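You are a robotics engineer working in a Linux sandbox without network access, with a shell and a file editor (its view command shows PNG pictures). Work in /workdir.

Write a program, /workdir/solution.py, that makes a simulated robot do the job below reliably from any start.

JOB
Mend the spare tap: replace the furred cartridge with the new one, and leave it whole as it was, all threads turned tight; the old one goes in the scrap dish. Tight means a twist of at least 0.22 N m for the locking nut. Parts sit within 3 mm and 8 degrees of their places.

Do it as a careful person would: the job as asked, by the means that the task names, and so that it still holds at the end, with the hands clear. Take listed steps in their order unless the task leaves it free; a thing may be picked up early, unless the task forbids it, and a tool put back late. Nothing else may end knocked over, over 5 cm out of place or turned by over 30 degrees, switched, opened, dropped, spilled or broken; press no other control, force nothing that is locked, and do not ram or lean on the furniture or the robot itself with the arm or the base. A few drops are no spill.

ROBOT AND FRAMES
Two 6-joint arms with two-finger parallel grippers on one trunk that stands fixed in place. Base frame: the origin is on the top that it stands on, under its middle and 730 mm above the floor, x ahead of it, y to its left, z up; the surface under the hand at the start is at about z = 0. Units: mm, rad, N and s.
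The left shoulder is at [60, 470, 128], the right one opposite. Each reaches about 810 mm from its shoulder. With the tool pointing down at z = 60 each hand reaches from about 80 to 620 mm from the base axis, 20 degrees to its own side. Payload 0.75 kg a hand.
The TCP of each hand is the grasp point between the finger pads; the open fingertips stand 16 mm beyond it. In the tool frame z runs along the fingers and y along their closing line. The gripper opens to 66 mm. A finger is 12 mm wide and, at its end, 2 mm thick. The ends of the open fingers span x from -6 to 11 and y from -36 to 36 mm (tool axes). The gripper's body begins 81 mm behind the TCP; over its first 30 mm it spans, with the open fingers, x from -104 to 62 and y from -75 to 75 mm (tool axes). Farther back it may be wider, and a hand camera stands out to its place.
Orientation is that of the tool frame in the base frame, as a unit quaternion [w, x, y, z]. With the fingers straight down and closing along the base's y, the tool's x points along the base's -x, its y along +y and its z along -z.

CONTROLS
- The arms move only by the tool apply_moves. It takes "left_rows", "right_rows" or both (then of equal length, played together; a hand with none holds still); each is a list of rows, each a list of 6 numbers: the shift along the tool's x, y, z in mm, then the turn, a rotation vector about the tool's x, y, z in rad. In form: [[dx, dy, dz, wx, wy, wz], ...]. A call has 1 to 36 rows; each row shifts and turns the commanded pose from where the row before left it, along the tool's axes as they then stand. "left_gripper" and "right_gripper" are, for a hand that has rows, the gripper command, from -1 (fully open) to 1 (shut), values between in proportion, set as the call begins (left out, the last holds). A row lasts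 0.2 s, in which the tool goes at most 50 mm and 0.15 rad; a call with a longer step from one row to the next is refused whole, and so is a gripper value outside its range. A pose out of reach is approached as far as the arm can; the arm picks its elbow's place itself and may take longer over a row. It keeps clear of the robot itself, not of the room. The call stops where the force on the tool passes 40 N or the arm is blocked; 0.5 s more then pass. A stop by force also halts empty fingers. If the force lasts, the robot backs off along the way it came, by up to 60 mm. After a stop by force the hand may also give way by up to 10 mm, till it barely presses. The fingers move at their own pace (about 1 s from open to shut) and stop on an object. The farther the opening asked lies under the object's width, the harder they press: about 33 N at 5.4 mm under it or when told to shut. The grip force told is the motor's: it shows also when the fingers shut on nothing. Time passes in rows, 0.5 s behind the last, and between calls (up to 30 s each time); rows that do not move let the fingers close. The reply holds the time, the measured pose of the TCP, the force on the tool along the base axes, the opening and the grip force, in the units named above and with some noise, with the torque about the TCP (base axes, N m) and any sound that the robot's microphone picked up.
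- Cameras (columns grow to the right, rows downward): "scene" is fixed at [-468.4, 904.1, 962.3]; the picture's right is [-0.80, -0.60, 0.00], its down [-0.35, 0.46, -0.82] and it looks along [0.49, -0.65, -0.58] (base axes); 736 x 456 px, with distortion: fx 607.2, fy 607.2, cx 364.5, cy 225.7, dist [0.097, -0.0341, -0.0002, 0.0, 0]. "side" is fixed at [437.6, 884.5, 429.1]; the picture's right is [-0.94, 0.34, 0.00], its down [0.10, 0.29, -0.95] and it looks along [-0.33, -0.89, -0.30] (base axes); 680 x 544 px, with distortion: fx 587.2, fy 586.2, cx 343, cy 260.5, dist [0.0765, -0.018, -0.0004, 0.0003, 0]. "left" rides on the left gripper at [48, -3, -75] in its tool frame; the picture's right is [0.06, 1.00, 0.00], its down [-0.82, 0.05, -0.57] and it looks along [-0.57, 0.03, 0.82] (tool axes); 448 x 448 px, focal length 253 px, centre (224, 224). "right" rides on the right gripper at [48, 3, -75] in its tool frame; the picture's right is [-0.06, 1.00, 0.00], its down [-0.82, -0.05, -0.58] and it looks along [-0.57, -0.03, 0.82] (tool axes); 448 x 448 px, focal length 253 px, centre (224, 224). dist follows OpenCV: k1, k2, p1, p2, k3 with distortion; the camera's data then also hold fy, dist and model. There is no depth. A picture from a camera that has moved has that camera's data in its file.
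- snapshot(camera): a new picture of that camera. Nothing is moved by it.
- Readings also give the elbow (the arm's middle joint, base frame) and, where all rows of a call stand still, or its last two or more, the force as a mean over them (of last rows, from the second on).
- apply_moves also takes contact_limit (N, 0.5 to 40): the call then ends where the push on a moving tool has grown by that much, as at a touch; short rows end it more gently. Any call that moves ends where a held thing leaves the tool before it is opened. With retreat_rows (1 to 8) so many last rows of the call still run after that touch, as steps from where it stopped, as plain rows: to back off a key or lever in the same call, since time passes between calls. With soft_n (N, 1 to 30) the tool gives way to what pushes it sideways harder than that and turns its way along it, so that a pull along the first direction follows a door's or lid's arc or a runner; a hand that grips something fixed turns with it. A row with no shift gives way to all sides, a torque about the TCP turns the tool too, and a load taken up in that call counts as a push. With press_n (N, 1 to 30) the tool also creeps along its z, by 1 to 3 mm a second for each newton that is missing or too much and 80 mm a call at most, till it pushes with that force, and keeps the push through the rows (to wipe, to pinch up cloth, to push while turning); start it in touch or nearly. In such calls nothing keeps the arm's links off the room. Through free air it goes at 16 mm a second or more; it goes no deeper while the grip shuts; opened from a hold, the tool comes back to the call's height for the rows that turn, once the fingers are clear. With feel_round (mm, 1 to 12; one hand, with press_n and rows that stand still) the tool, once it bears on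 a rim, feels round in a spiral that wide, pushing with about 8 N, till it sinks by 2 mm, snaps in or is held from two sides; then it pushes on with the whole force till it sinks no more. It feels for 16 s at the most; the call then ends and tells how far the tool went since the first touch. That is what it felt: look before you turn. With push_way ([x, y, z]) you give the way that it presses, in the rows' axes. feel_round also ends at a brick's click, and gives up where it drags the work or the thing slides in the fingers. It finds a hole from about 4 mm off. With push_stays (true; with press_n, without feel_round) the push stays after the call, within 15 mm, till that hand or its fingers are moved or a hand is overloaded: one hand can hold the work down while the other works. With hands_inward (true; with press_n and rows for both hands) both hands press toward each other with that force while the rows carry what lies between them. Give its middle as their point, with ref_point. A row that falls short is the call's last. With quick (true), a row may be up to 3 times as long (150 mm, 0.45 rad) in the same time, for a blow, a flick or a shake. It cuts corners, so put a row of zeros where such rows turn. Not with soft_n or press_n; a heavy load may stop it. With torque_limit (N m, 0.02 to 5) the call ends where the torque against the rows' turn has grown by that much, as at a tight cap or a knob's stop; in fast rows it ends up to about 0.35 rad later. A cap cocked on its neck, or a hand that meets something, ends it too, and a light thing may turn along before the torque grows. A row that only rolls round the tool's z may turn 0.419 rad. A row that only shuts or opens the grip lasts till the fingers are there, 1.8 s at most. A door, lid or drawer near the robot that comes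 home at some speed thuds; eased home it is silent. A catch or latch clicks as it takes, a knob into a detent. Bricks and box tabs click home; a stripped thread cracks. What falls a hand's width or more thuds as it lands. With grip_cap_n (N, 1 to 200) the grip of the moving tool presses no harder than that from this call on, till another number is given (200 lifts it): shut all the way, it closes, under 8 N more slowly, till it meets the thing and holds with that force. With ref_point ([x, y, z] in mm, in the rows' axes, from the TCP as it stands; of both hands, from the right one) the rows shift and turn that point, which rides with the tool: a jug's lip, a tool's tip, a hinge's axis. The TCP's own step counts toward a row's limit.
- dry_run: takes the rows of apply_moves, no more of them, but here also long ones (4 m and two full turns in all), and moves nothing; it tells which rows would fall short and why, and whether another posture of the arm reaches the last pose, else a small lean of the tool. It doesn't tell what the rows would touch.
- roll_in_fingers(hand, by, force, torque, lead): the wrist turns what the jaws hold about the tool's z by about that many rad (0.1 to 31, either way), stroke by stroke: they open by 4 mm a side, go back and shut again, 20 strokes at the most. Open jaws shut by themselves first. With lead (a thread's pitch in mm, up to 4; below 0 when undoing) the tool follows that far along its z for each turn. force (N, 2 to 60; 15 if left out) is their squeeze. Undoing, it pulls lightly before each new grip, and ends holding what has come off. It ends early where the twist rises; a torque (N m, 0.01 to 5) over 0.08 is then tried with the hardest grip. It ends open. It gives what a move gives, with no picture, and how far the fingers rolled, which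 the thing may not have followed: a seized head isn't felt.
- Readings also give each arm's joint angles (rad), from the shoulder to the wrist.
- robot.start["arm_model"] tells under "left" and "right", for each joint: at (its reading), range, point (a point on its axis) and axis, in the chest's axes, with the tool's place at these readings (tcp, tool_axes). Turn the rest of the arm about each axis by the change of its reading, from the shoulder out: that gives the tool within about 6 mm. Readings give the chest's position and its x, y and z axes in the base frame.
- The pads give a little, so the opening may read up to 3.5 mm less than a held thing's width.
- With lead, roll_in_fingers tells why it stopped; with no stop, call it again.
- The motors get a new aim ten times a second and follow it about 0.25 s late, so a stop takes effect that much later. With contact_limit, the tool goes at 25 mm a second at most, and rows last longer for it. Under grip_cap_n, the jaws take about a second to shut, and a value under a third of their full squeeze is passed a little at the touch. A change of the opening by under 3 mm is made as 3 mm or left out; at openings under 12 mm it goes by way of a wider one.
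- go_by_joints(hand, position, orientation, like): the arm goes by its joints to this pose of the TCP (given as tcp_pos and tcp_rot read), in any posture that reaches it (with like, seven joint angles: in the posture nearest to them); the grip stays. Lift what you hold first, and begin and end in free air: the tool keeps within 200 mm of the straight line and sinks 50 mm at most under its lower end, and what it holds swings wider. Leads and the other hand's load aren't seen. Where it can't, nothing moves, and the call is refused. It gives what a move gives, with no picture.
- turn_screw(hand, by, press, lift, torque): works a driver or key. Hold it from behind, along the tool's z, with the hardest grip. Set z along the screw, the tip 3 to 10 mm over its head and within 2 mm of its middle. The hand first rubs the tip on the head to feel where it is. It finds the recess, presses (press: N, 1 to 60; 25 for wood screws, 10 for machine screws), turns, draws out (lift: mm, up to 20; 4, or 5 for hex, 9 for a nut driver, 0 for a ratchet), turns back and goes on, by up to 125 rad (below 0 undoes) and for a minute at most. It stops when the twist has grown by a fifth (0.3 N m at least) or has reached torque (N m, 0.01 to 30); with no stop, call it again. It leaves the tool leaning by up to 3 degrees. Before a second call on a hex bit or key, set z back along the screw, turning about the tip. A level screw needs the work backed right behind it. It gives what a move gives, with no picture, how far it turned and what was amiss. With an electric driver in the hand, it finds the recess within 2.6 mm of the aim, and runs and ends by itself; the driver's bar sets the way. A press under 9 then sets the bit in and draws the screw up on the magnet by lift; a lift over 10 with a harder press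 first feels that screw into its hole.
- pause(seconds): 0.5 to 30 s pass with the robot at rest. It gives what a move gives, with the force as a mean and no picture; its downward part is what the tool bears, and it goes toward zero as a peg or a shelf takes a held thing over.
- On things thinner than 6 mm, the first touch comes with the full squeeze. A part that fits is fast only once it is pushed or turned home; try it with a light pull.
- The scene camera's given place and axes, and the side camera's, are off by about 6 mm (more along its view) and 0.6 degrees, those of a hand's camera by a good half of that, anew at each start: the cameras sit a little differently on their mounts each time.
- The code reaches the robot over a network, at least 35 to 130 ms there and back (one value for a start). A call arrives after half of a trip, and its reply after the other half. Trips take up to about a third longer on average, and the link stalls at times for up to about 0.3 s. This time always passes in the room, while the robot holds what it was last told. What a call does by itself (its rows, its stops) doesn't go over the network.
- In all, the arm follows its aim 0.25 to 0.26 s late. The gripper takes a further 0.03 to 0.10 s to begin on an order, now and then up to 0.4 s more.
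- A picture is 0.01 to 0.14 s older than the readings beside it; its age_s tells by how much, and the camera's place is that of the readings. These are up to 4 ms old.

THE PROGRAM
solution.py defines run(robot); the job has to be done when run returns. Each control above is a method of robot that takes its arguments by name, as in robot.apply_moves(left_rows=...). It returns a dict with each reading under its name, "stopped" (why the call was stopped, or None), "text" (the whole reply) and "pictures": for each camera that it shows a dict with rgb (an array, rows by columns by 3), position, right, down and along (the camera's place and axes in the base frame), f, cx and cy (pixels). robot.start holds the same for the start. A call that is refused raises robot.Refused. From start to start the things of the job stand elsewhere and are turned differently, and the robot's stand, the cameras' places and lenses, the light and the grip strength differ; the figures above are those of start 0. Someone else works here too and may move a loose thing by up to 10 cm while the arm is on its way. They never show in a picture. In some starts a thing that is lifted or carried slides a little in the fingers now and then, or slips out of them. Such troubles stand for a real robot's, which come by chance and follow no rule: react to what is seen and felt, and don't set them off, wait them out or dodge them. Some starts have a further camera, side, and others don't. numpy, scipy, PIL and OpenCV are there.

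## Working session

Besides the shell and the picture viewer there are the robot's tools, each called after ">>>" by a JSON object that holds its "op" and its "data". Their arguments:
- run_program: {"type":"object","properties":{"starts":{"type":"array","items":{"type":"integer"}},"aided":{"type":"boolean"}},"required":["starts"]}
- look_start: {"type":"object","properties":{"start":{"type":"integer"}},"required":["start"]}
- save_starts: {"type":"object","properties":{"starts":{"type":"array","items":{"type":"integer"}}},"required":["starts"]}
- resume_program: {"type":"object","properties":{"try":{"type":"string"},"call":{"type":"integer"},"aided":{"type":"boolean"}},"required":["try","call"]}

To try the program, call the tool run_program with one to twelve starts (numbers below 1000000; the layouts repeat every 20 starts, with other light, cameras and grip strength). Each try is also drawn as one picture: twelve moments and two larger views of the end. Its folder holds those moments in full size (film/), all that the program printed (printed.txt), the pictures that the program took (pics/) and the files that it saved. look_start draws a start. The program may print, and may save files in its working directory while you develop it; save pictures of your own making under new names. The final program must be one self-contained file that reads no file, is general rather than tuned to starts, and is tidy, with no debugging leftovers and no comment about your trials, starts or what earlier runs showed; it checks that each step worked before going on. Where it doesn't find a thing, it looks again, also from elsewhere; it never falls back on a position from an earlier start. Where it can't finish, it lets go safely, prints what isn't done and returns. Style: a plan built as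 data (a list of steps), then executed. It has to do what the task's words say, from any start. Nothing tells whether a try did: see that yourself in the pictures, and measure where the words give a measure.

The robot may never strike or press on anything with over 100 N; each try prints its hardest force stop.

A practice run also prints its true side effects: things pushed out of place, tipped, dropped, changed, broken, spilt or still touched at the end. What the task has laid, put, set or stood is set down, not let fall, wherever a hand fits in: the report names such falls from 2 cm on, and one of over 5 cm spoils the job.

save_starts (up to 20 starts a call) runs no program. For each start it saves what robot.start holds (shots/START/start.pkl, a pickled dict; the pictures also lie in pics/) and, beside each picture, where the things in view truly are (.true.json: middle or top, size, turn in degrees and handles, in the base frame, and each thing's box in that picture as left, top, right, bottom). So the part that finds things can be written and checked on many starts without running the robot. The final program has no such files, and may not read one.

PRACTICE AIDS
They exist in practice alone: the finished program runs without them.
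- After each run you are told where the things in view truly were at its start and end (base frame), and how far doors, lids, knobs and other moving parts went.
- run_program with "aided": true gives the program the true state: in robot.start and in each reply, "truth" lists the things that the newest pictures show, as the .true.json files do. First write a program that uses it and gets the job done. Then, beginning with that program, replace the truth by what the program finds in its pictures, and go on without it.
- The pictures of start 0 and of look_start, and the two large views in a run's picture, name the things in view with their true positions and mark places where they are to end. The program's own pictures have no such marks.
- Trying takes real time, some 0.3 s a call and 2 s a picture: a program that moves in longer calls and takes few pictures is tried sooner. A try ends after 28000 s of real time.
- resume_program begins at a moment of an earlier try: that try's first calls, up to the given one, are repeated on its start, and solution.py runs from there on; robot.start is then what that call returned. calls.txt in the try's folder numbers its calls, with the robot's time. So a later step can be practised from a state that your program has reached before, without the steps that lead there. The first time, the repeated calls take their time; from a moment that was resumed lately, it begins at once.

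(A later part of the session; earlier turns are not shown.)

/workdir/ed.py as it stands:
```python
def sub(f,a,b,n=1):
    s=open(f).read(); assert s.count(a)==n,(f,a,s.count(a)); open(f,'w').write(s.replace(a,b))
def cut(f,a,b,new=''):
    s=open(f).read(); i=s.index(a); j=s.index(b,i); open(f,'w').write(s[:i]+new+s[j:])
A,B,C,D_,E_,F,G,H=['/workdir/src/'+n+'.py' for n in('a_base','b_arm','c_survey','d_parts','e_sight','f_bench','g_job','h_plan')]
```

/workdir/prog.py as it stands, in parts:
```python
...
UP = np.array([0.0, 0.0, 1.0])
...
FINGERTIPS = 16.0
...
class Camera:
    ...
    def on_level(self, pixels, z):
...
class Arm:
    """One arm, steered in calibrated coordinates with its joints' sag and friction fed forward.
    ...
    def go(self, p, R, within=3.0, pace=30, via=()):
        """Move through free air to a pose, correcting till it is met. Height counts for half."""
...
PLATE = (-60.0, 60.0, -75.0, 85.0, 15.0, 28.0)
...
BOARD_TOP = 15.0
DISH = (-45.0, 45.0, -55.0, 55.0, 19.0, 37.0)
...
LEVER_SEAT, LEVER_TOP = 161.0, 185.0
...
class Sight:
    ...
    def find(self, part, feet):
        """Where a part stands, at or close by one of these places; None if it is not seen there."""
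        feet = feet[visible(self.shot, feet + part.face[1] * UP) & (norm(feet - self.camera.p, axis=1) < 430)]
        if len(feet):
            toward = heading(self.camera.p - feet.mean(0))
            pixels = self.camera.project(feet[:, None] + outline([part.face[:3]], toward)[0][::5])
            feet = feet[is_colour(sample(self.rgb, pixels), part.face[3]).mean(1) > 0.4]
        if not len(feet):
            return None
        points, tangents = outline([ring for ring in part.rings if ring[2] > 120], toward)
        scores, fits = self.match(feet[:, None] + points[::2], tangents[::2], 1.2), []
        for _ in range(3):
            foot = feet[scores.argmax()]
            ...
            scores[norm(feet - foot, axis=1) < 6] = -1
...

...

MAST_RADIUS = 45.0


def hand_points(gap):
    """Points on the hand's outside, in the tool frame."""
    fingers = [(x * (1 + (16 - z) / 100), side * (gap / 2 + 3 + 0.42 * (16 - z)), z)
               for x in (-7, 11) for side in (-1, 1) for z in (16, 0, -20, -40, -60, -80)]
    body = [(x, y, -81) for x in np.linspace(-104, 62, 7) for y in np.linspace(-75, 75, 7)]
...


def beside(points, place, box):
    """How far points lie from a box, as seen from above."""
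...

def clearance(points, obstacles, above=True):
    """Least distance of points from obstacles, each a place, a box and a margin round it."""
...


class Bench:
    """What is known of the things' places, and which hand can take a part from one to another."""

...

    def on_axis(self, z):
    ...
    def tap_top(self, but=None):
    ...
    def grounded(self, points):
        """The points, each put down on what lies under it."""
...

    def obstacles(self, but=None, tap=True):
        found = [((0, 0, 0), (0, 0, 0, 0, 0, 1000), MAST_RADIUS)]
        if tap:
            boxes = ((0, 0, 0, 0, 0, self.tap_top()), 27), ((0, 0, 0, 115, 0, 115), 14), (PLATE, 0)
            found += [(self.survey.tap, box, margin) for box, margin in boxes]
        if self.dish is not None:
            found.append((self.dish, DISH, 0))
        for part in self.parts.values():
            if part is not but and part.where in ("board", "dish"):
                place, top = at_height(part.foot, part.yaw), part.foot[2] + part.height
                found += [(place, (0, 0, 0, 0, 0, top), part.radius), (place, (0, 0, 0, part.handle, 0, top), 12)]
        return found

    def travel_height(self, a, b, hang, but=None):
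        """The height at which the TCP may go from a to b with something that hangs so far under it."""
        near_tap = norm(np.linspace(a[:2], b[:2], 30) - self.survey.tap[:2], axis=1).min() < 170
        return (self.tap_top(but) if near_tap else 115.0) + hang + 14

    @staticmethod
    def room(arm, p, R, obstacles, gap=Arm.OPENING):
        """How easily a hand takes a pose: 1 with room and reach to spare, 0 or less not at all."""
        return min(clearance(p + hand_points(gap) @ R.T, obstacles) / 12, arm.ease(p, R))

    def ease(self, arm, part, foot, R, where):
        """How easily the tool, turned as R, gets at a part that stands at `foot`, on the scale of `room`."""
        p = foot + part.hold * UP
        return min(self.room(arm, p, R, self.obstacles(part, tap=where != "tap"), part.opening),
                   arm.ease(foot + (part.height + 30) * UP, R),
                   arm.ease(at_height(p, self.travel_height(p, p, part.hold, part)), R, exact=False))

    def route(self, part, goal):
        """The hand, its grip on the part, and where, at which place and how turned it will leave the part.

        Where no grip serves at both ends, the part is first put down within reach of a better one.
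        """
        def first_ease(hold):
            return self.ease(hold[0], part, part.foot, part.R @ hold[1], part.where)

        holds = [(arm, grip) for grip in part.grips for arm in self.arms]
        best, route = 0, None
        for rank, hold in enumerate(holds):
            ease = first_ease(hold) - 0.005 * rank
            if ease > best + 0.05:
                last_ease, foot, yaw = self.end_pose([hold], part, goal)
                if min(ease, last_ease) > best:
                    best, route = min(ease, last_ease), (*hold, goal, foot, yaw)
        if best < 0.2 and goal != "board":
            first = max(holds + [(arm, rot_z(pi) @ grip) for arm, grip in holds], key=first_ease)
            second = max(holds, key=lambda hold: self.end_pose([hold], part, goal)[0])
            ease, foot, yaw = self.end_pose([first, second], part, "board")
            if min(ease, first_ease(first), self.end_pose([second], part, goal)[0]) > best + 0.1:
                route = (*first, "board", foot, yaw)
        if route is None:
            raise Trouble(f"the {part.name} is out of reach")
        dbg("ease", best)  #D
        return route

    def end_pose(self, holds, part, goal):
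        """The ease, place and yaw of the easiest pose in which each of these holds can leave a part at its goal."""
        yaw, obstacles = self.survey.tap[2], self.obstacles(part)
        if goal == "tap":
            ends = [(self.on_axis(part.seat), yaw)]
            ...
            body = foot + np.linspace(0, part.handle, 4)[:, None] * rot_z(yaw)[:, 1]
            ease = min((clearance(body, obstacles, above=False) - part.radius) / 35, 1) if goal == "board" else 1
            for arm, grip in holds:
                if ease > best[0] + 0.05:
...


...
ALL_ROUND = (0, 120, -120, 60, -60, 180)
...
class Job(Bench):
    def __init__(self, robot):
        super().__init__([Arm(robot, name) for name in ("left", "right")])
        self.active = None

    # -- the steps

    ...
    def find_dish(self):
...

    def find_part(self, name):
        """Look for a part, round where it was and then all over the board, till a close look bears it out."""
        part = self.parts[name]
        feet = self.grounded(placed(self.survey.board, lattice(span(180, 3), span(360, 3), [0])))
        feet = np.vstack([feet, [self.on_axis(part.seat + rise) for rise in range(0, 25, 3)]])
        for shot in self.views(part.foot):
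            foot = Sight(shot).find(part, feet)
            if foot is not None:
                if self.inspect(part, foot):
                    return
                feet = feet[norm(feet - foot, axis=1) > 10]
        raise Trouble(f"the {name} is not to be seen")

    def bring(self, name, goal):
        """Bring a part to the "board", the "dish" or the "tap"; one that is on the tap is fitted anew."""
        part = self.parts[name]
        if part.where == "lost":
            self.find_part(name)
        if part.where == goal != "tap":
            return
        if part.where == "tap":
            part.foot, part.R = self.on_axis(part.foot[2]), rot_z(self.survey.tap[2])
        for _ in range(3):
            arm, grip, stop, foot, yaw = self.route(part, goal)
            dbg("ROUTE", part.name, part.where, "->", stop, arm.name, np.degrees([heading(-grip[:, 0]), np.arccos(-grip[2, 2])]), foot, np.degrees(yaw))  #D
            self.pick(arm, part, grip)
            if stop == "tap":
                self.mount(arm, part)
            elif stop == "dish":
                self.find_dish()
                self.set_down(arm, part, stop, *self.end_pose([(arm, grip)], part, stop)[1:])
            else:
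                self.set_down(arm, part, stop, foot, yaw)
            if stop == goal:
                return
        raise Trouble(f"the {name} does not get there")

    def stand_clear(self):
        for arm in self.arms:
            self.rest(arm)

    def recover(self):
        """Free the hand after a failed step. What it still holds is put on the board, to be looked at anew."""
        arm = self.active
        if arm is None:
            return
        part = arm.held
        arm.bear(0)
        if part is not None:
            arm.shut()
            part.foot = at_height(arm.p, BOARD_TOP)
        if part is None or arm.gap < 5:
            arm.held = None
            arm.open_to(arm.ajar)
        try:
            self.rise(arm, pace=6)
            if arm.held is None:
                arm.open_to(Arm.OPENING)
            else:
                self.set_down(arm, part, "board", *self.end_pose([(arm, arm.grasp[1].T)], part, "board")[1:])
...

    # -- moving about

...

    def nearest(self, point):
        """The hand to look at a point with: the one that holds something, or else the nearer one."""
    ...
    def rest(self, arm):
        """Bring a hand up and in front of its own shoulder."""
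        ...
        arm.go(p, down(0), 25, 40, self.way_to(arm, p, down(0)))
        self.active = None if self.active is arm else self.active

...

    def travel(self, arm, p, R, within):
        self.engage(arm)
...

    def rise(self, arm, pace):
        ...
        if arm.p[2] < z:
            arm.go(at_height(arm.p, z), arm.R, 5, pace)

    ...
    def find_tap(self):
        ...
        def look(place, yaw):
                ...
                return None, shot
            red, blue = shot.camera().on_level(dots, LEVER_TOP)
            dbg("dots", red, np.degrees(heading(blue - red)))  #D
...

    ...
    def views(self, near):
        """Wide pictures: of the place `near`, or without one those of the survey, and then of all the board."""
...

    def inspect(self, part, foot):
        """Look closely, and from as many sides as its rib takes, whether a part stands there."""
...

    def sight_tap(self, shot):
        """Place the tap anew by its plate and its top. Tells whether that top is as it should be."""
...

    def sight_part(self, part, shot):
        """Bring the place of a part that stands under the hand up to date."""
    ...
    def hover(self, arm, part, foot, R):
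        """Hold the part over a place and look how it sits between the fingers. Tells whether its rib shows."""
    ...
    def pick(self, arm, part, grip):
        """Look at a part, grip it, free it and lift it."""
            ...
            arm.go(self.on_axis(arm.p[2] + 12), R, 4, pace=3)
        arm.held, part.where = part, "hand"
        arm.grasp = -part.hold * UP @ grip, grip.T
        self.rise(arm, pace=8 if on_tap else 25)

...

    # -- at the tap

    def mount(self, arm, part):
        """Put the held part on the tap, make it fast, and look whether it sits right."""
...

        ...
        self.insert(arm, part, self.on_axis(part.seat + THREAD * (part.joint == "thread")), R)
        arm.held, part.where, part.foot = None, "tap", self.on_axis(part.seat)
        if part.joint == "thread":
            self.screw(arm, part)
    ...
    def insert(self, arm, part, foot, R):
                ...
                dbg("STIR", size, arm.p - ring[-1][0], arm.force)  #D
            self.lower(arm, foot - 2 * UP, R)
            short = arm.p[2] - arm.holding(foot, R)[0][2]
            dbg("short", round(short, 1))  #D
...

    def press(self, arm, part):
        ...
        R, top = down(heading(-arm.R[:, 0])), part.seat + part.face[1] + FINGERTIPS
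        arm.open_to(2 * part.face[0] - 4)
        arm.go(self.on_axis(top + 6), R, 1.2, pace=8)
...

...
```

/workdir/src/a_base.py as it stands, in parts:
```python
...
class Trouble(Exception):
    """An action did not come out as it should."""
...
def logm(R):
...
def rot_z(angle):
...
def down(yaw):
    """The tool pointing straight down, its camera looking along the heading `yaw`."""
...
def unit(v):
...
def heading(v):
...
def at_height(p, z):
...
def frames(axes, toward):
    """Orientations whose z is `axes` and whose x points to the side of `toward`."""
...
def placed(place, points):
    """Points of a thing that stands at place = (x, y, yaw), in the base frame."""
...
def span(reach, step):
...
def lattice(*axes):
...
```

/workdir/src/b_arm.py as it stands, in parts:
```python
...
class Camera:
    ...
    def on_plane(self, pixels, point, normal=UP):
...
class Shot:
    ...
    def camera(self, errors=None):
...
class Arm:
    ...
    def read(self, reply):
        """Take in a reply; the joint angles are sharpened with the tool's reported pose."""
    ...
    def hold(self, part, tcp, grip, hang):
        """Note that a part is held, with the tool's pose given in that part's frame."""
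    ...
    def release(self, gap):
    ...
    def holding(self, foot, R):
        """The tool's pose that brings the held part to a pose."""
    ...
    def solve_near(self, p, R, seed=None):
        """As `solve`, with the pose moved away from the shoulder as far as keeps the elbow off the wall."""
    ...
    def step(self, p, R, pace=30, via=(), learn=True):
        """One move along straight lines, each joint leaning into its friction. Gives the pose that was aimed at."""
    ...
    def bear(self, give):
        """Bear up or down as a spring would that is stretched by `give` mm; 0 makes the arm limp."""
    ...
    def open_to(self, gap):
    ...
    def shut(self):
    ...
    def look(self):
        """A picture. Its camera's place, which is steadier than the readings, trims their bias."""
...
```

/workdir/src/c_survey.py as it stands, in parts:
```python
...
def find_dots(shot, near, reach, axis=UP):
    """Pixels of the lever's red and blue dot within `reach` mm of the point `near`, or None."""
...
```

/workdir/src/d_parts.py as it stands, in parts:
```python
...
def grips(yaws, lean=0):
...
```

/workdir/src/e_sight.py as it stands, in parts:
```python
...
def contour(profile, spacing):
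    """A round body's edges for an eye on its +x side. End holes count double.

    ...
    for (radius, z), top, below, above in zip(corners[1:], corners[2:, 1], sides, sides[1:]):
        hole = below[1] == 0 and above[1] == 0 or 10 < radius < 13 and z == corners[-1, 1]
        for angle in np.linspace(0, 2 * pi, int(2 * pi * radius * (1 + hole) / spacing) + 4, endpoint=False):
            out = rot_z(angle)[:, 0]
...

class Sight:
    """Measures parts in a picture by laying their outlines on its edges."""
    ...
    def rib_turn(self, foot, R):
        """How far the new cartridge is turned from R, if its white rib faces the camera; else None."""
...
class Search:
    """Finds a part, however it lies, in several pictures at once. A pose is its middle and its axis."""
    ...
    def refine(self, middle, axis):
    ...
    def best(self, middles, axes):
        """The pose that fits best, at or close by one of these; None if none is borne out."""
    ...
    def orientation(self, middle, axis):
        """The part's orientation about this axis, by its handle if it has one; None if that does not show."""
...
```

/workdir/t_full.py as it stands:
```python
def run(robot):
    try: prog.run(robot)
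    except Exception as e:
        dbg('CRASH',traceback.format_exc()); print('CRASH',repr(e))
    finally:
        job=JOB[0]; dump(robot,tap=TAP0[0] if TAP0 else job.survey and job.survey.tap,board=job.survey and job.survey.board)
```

```bash
cd /workdir && python3 - <<'E'
from ed import *
sub(E_,"        hole = below[1] == 0 and above[1] == 0 or 10 < radius < 13 and z == corners[-1, 1]\n","        weight = 3 if z in corners[[0, -1], 1] and 6 < radius < 13 else 1\n")
sub(E_,"radius * (1 + hole) / spacing","radius * weight / spacing")
sub(E_,"side. End holes count double.","side. A hole, which tells top from bottom, counts threefold.")
# ---- bench
sub(F,"MAST_RADIUS = 45.0\n",'''# An obstacle is a box and a margin round it, at a place.
MAST = ((0, 0, 0, 0, 0, 1000), 45)
SPOUT = ((0, 0, 0, 115, 50, 115), 14)
DISH_WALLS = [((-43, 43, y, y, 0, DISH[5]), 3) for y in (-53, 53)] + [((x, x, -53, 53, 0, DISH[5]), 3) for x in (-43, 43)]
LEAFLET = [((160 + z / 1.8, 400, -80, 600, 0, z + 45), 0) for z in range(0, 230, 45)]  # it leans back behind the board
''')
cut(F,"def clearance(","class Bench",'''def clearance(points, obstacles, from_above=False):
    """How far each point lies from the nearest obstacle."""
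    least, z = np.inf, points[:, 2]
    for place, box, margin in obstacles:
        aside = beside(points, place, box) - margin
        least = np.minimum(least, aside if from_above else np.max([aside, z - box[5], box[4] - z], 0))
    return least


''')
cut(F,"    def obstacles(","    def travel_height",'''    def obstacles(self, but=None, tap=True):
        found = [((0, 0, 0), *MAST)]
        if self.survey is not None:
            found += [(self.survey.board, *step) for step in LEAFLET]
        if tap:
            found += [(self.survey.tap, *body) for body in (((0, 0, 0, 0, 0, self.tap_top()), 27), SPOUT, (PLATE, 0))]
        if self.dish is not None:
            found += [(self.dish, *wall) for wall in DISH_WALLS]
        for part in self.parts.values():
            if part is not but and part.where in ("board", "dish"):
                place, top = at_height(part.foot, part.yaw), part.foot[2] + part.height
                found += [(place, (0, 0, 0, 0, 0, top), part.radius), (place, (0, 0, 0, part.handle, 0, top), 12)]
        return found

    def resting_poses(self, part, places):
        """The middles and axes of the ways in which a part can rest at these places, the tap included."""
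        ways = [(UP, part.height / 2)] + [(rot_z(turn)[:, 0], part.radius) for turn in np.arange(16) * pi / 8]
        if part.joint != "key":
            ways.append((-UP, part.height / 2))
        ground = self.grounded(places)
        ground = ground[clearance(ground + 12 * UP, self.obstacles(part)) > 0]
        middles = [ground + height * UP for _, height in ways]
        axes = [np.tile(axis, (len(ground), 1)) for axis, _ in ways]
        if norm((places - self.on_axis(0))[:, :2], axis=1).min() < 5:
            middles += [self.on_axis(part.seat + part.height / 2 + rise) for rise in range(0, 50, 4)]
            axes += [UP for _ in range(0, 50, 4)]
        return np.vstack(middles), np.vstack(axes)

''')
sub(F,"clearance(p + hand_points(gap) @ R.T, obstacles) / 12","clearance(p + hand_points(gap) @ R.T, obstacles).min() / 12")
sub(F,"a better one.\n","a better one.\n        Gives None if no usual grip gets at it.\n")
sub(F,'''        if route is None:
            raise Trouble(f"the {part.name} is out of reach")
''','')
sub(F,'''            ease = min((clearance(body, obstacles, above=False) - part.radius) / 35, 1) if goal == "board" else 1
''','''            free = clearance(body, obstacles, from_above=True).min() - part.radius
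            ease = min(free / 35, 1) if goal == "board" else 1
''')
sub(F,"yaw, obstacles = self.survey.tap[2], self.obstacles(part)\n","yaw, obstacles = self.survey.tap[2], self.obstacles(part) + [(self.dish, DISH, 0)]\n")
s=open(F).read().rstrip()+'''

    def any_grip(self, part):
        """The hand, and its TCP and orientation in the part's frame, to take up a part however it lies."""
        obstacles, hand = self.obstacles(part), hand_points(part.narrow_opening)
        options = []
        for lean, side in product(range(-165, 181, 15), part.sides):
            grip = grips([side], lean)[0]
            R = part.R @ grip
            if R[2, 2] > -0.64 or abs(R[2, 1]) > 0.45:
                continue
            tcp = (part.wall + 4 * part.R[2, 2]) * UP - 9 * grip[:, 2]
            p = part.foot + part.R @ tcp
            way = p + np.array([-back * R[:, 2] + up * UP for back, up in FETCH_WAY])
            points = (way[:, None] + hand @ R.T).reshape(-1, 3)
            room = min(clearance(points, obstacles).min() / 8, (points - self.grounded(points))[:, 2].min() / 3,
                       1 if abs(lean) < 40 else self.second_grip(part, tcp, grip)[0], 1)
            if room > 0:
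                options += [(min(room, arm.ease(p, R), arm.ease(way[2], R)) + 0.3 * R[2, 2] ** 2, arm, tcp, grip)
                            for arm in self.arms if arm.ease(p, R) > 0 and arm.ease(way[2], R) > 0]
        if not options:
            raise Trouble(f"the {part.name} is out of reach")
        dbg("any grip", len(options), max(o[0] for o in options))  #D
        return max(options, key=lambda option: option[0])[1:]

    @staticmethod
    def second_grip(part, tcp, grip):
        """The room that is left for the other hand on a part that is held so, and that hand's best grip."""
        hand = hand_points(part.opening)
        hand = hand[hand[:, 2] < -30]
        options = [(-1, None)]
        for other in grips(part.sides):
            parallel = abs(other[:, 1] @ grip[:, 1])
            if parallel < 0.55:
                apart = cdist(tcp + hand @ grip.T, part.hold * UP + hand @ other.T).min()
                options.append((min(apart / 25 - 0.6, 1) - parallel / 5, other))
        return max(options, key=lambda option: option[0])

    def meeting(self, giver, taker, grip):
        """The pose in the air at which both hands get at the held part most easily, the taker by this grip."""
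        part, own = giver.held, giver.grasp[1].T
        across = unit(own[:, 2] - grip[:, 2])
        ahead = np.cross(across, own[:, 1])
        local = frames(across, ahead * np.copysign(1, ahead @ own[:, 2]))
        world = frames(unit(taker.shoulder - giver.shoulder), -UP)
        obstacles, options = self.obstacles(), []
        for middle, swing, tip in product(MEETING_PLACES, radians((0, 25, -25)), radians(range(-90, 91, 30))):
            R = rot_z(swing) @ world @ rot_z(tip) @ local.T
            foot = middle - R[:, 2] * part.height / 2
            ease = self.room(giver, *giver.holding(foot, R), obstacles)
            for height in (part.hold, part.height + 70):
                ease = min(ease, self.room(taker, foot + height * R[:, 2], R @ grip, obstacles)) if ease > 0 else 0
            options.append((ease - 0.1 * abs(tip), foot, R))
            if options[-1][0] > 0.9:
                break
        ease, foot, R = max(options, key=lambda option: option[0])
        dbg("meeting", ease, foot, R[:, 2] * 10)  #D
        if ease <= 0:
            raise Trouble(f"the hands cannot meet at the {part.name}")
        return foot, R
'''
open(F,'w').write(s+'\n\n')
sub(F,"\n\n\ndef hand_points",'''
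# The way from a fallen part: how far back along the tool, and how far up from there.
FETCH_WAY = [(0, 0), (25, 0), (50, 0), (50, 35), (50, 70), (50, 105)]
MEETING_PLACES = [(x, y, z) for x in (270, 200) for y in (0, 90, -90) for z in (340, 400)]


def hand_points''')

# ---- job
sub(G,"        self.active = None\n\n","        self.busy = []\n\n")
cut(G,"    def find_part(","    def stand_clear(",'''    def find_part(self, name):
        """Look for a part, round where it was and then all over the board, till a close look bears it out."""
        part, sights = self.parts[name], []
        places = placed(self.survey.board, lattice(span(260, 4), span(400, 4), [0]))
        for shot in self.views(part.foot):
            sights = sights[-2:] + [Sight(shot)]
            pose = len(sights) > 1 and Search(part, sights).best(*self.resting_poses(part, places))
            if pose:
                if self.inspect(part, pose[0]):
                    return
                places = places[norm((places - pose[0])[:, :2], axis=1) > 15]
        raise Trouble(f"the {name} is not to be seen")

    def bring(self, name, goal):
        """Bring a part to the "board", the "dish" or the "tap"; one that is on the tap is fitted anew."""
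        part = self.parts[name]
        for _ in range(4):
            if part.where == "lost":
                self.find_part(name)
            if part.where == goal != "tap":
                return
            if part.where == "tap":
                part.foot, part.R = self.on_axis(part.foot[2]), rot_z(self.survey.tap[2])
            rib_unknown = part.ribbed and part.where in ("board", "dish") and not self.find_rib(part)
            route = part.where != "askew" and self.route(part, "board" if rib_unknown else goal)
            if not route:
                self.retrieve(part)
                continue
            arm, grip, stop, foot, yaw = route
            dbg("ROUTE", part.name, part.where, "->", stop, arm.name, np.degrees([heading(-grip[:, 0]), np.arccos(-grip[2, 2])]), foot, np.degrees(yaw))  #D
            self.pick(arm, part, grip)
            if stop == "tap":
                self.mount(arm, part)
            elif stop == "dish":
                self.find_dish()
                self.set_down(arm, part, stop)
            else:
                self.set_down(arm, part, stop, foot, yaw)
            if stop == goal:
                return
        raise Trouble(f"the {name} does not get there")

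''')
cut(G,"    def recover(","    # -- moving about",'''    def recover(self):
        """Free the hands after a failed step. What one still holds is laid on the board, to be looked for anew."""
        for arm in sorted(self.busy, key=lambda arm: arm.held is not None):
            part = arm.held
            arm.bear(0)
            if part is not None:
                arm.shut()
                part.where, part.foot = "lost", at_height(arm.p, BOARD_TOP)
                arm.hang = part.height + FINGERTIPS
                in_tap = norm((arm.p - self.on_axis(0))[:2]) < 20 and arm.p[2] - arm.hang < self.tap_top()
                if arm.gap > 5 and (self.fits(arm, part) or not in_tap):
                    self.lay_down(arm, part)
            arm.release(arm.ajar)
            arm.go(*self.within_reach(arm, arm.p - 40 * arm.R[:, 2], arm.R), 5, pace=8)
            self.rise(arm, pace=15)
            arm.open_to(Arm.OPENING)

''')
cut(G,"        self.active = None if self.active is arm","    def travel(",'''        self.busy = [other for other in self.busy if other is not arm]

    def engage(self, arm):
        """Make this the only hand over the board."""
        for other in self.busy:
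            if other is not arm:
                self.rest(other)
        self.busy = [arm]

    def within_reach(self, arm, p, R):
        """The pose, drawn toward the hand's home as far as the arm needs."""
        home = self.home(arm, p[2])
        return next(((at, R) for at in np.linspace(p, home, 25) if arm.solve_near(at, R) is not None), (home, down(0)))

    def way_to(self, arm, p, R):
        """The corners of the way up, across and down to a pose."""
        if self.survey is None or norm((p - arm.p)[:2]) < 12 and norm(logm(R @ arm.R.T)) < 0.3:
            return []
        z = self.travel_height(arm.p, p, arm.hang)
        return [self.within_reach(arm, at_height(at, z), tool) for at, tool in ((arm.p, arm.R), (p, R)) if at[2] < z - 4]

''')
sub(G,"arm.go(at_height(arm.p, z), arm.R, 5, pace)","arm.go(*self.within_reach(arm, at_height(arm.p, z), arm.R), 5, pace)")
sub(G,"shot.camera().on_level(dots, LEVER_TOP)","shot.camera().on_plane(dots, point)")
cut(G,"    def inspect(","    def sight_tap(",'''    def close_views(self, part, middle, first):
        """Close pictures of a place from all sides that leave room for a hand, beginning at the heading `first`."""
        obstacles = self.obstacles(part)
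        arms = sorted(self.arms, key=lambda arm: norm(arm.shoulder - middle))
        for turn in ALL_ROUND:
            for arm, height, lean in product(arms, (60, 90, 120), (15, 0)):
                p, R = middle + height * UP, rot_z(first) @ grips([turn], lean)[0]
                aloft = at_height(p, self.travel_height(p, p, FINGERTIPS))
                if self.room(arm, p, R, obstacles) > 0 and arm.ease(aloft, R, exact=False) > 0:
                    self.travel(arm, p, R, 4)
                    TAG("inspect " + part.name)  #D
                    yield Sight(arm.look())
                    break

    def inspect(self, part, near):
        """Look closely whether a part is at this place, and how it stands or lies there."""
        outward = heading(near - self.nearest(near).shoulder)
        search = Search(part, list(islice(self.close_views(part, near, outward), 3)))
        middles, axes = self.resting_poses(part, near + lattice(span(18, 3), span(18, 3), [0]))
        if part.handle:
            top_shows = any(find_dots(sight.shot, near, 35) is not None for sight in search.sights)
            right_way = axes[:, 2] >= 0 if top_shows else axes[:, 2] <= 0
            middles, axes = middles[right_way], axes[right_way]
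        pose = search.best(middles, axes)
        R = pose and search.orientation(*pose)
        if R is None:
            return False
        foot = pose[0] - pose[1] * part.height / 2
        on_tap = norm((foot - self.on_axis(0))[:2]) < 8 and foot[2] > part.seat - 8
        ground = foot[2] if on_tap else self.grounded([pose[0]])[0, 2]
        where = "tap" if on_tap else "dish" if beside(pose[0], self.dish, DISH) == 0 else "board"
        if R[2, 2] > np.cos(radians(11)) and abs(foot[2] - ground) < 7:
            guess = at_height(pose[0], ground), rot_z(heading(R[:, 0]))
            fits = [sight.pose(part, *guess, (6, 6, 6 * on_tap, 0)) for sight in search.sights]
            if not any(fits):
                return False
            foot, R = next(fit for fit in fits if fit)
            foot = foot if on_tap else at_height(foot, ground)
        elif where != "dish" or part.name != "old cartridge" or pose[0][2] > DISH[4] + part.radius + 4:
            where = "askew"
        part.where, part.foot, part.R, self.sights = where, foot, R, search.sights
        dbg("FOUND", part.name, where, foot, R[:, 2] * 10, LAST.get(NAMES[part.name]))  #D
        return True

    def find_rib(self, part):
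        """Look round a standing cartridge till its rib shows. Tells whether it did."""
        for sight in self.close_views(part, part.middle, part.yaw):
            self.sight_part(part, sight.shot)
            if sight.rib_turn(part.foot, part.R) is not None:
                return True
        return False

''')
sub(G,'''        arm.held, part.where = part, "hand"
        arm.grasp = -part.hold * UP @ grip, grip.T
''','''        arm.hold(part, part.hold * UP, grip, part.hold)
''')
cut(G,'''    @staticmethod
    def grip(''',"    # -- at the tap",'''    @staticmethod
    def fits(arm, part):
        return -4.5 < arm.gap - 2 * part.radius < 3

    def grip(self, arm, part):
        arm.shut()
        if not self.fits(arm, part):
            part.where = "lost"
            raise Trouble(f"the {part.name} is not between the fingers")

    @staticmethod
    def lower(arm, p, R):
        """Lower the hand in short steps till it is at `p` or what it holds rests on something."""
        height = max(arm.p[2] - p[2], 0)
        for z in np.linspace(height, 0, int(height / 6.5) + 2)[1:]:
            arm.step(p + z * UP, R, pace=2, learn=False)
            dbg("lower", round(z), arm.p - p - z * UP, arm.force)  #D
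            if arm.p[2] - p[2] - z > 6.5:
                return

    @staticmethod
    def let_go(arm, part):
        """Open the fingers and take them straight up, clear of the part."""
        arm.release(part.opening)
        arm.go(at_height(arm.p, part.foot[2] + part.height + 30), arm.R, 4, pace=12)

    def place_for(self, arm, part, grip, where):
        _, foot, yaw = self.end_pose([(arm, grip)], part, where)
        if foot is None:
            raise Trouble(f"there is no place for the {part.name} within reach")
        return foot, yaw

    def set_down(self, arm, part, where, *place):
        """Stand the held part at a place (foot, yaw), or without one at the easiest."""
        foot, yaw = place or self.place_for(arm, part, arm.grasp[1].T, where)
        self.hover(arm, part, foot + 35 * UP, rot_z(yaw))
        arm.go(*arm.holding(foot + 16 * UP, rot_z(yaw)), 2, pace=15)
        self.lower(arm, *arm.holding(foot - 2 * UP, rot_z(yaw)))
        part.where, part.foot, part.R = where, foot, rot_z(yaw)
        self.let_go(arm, part)
        TAG("left " + part.name)  #D
        self.sight_part(part, arm.look())

    def lay_down(self, arm, part):
        """Lower a part onto the board by feel, however it sits between the fingers."""
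        grip = arm.grasp[1].T if arm.grasp[1][2, 2] < -0.9 else part.grips[0]
        self.rise(arm, pace=6)
        part.foot, yaw = self.place_for(arm, part, grip, "board")
        self.travel(arm, part.foot + (arm.hang + 5) * UP, rot_z(yaw) @ grip, 3)
        self.lower(arm, part.foot + FINGERTIPS * UP, rot_z(yaw) @ grip)

    # -- a part that has fallen

    def retrieve(self, part):
        """Take up a part that lies askew or in an awkward place, and stand it on the board."""
        arm, tcp, grip = self.any_grip(part)
        R = part.R @ grip
        dbg("RETRIEVE", part.name, arm.name, "tool z", R[:, 2] * 10, "lean on part", np.degrees(np.arccos(-grip[2, 2])).round())  #D
        self.engage(arm)
        arm.open_to(part.narrow_opening)
        back = FETCH_WAY[-1][0] * R[:, 2]
        self.travel(arm, part.foot + part.R @ tcp - back, R, 1.5)
        TAG("fetch " + part.name)  #D
        score, middle, _ = Search(part, [Sight(arm.look())]).refine(part.middle, part.R[:, 2])
        dbg("fetch", round(score, 2), middle - part.middle)  #D
        part.where = "lost"
        if score < FAINT / 1.5 or norm((middle - part.middle)[:2]) > 7:
            raise Trouble(f"the {part.name} is not where it was")
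        p = part.foot + part.R @ tcp
        arm.go(p, R, 1.2, pace=10)
        self.grip(arm, part)
        arm.hold(part, tcp, grip, part.height + FINGERTIPS)
        arm.go(p - back, R, 5, pace=10)
        if grip[2, 2] > -np.cos(radians(40)) or self.end_pose([(arm, grip)], part, "board")[0] < 0.1:
            arm = self.hand_over(arm, part, self.second_grip(part, tcp, grip)[1])
        self.set_down(arm, part, "board")

    def hand_over(self, giver, part, grip):
        """Hold a part out to the other hand, which looks at it and takes it by its top. Gives that hand."""
        taker = next(arm for arm in self.arms if arm is not giver)
        self.travel(giver, *giver.holding(*self.meeting(giver, taker, grip)), 3)
        foot, R = giver.p + giver.R @ giver.grasp[0], giver.R @ giver.grasp[1]

        def over(height):
            return foot + height * R[:, 2], R @ grip

        self.busy.append(taker)
        taker.open_to(part.opening)
        taker.go(*over(part.height + 30), 1.5, via=[over(part.height + 70)])
        TAG("offered " + part.name)  #D
        pose = Sight(taker.look()).pose(part, foot, R, (7, 7, 7, radians(13)), giver.p, giver.R[:, 1])
        if pose is None:
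            raise Trouble(f"the {part.name} is not to be seen in the other hand")
        dbg("offered", (pose[0] - foot) @ R, np.degrees(logm(R.T @ pose[1])))  #D
        foot, R = pose[0], pose[1] if part.handle else frames(pose[1][:, 2], R[:, 0])
        taker.go(*over(part.hold), 1.0, pace=10, via=[over(part.height + 24)])
        self.grip(taker, part)
        grip = grip if part.handle else down(0)
        taker.hold(part, part.hold * UP, grip, part.hold)
        giver.release(part.opening)
        giver.go(giver.p - 60 * giver.R[:, 2], giver.R, 5, pace=12)
        self.engage(taker)
        return taker

''')
sub(G,'        arm.held, part.where, part.foot = None, "tap", self.on_axis(part.seat)\n','        arm.held, part.where, part.foot = None, "tap", self.on_axis(part.seat)\n')
sub(G,"            self.lower(arm, foot - 2 * UP, R)\n","            self.lower(arm, *arm.holding(foot - 2 * UP, R))\n")
sub(G,"part.face[1]","part.pad[1]"); sub(G,"part.face[0]","part.pad[0]")
sub(G,", self.sights = where, foot, R, search.sights"," = where, foot, R")
E
python3 build.py dev t_full.py; cat r2.py; grep -n "active" src/*.py
```

```text
from off import *
import json
E=[]
prog.dbg=lambda *a: E.append(a[1]) if a[0]=='ease' else None
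arms,shots,D=load('019_start7')
r=Fake(); r.start=D['start']
for st in range(20):
    T={}
    for f in glob.glob(f'shots/{st}/**/*.true.json',recursive=True): T.update(things(json.load(open(f))))
    j=Job(r); tap=np.r_[T['dome cover']['centre'][:2],0.]; j.survey=Survey(tap); j.survey.board=tap+[50,10,0]; j.arms.sort(key=lambda a:norm(a.shoulder[:2]-tap[:2]))
    j.dish=at_height(T['scrap dish']['centre'],radians(T['scrap dish']['yaw'])); n=j.parts['new cartridge']; n.foot=at_height(T['new cartridge']['centre'],15); n.R=rot_z(radians(T['new cartridge']['yaw']+90)); n.where='board'
    out=[]
    for text,act,args in PLAN[3:-1]:
        p=j.parts[args[0]]; goal=args[1]
        if p.where=='tap': p.foot=j.on_axis(p.seat)
        try: arm,g,stop,foot,yaw=j.route(p,goal)
        except Trouble as e: out.append('FAIL'); break
        out.append(f"{arm.name[0]}{np.degrees(heading(-g[:,0])):.0f}/{np.degrees(np.arccos(-g[2,2])):.0f}"+('RELAY' if stop!=goal else '')+(str((foot-tap).round()[:2].astype(int).tolist()) if goal=='board' else ''))
        out[-1]+='(%.1f)'%E[-1]
        p.where,p.foot,p.R=goal,foot,rot_z(yaw)
    print(st,tap[:2],' '.join(out))
```

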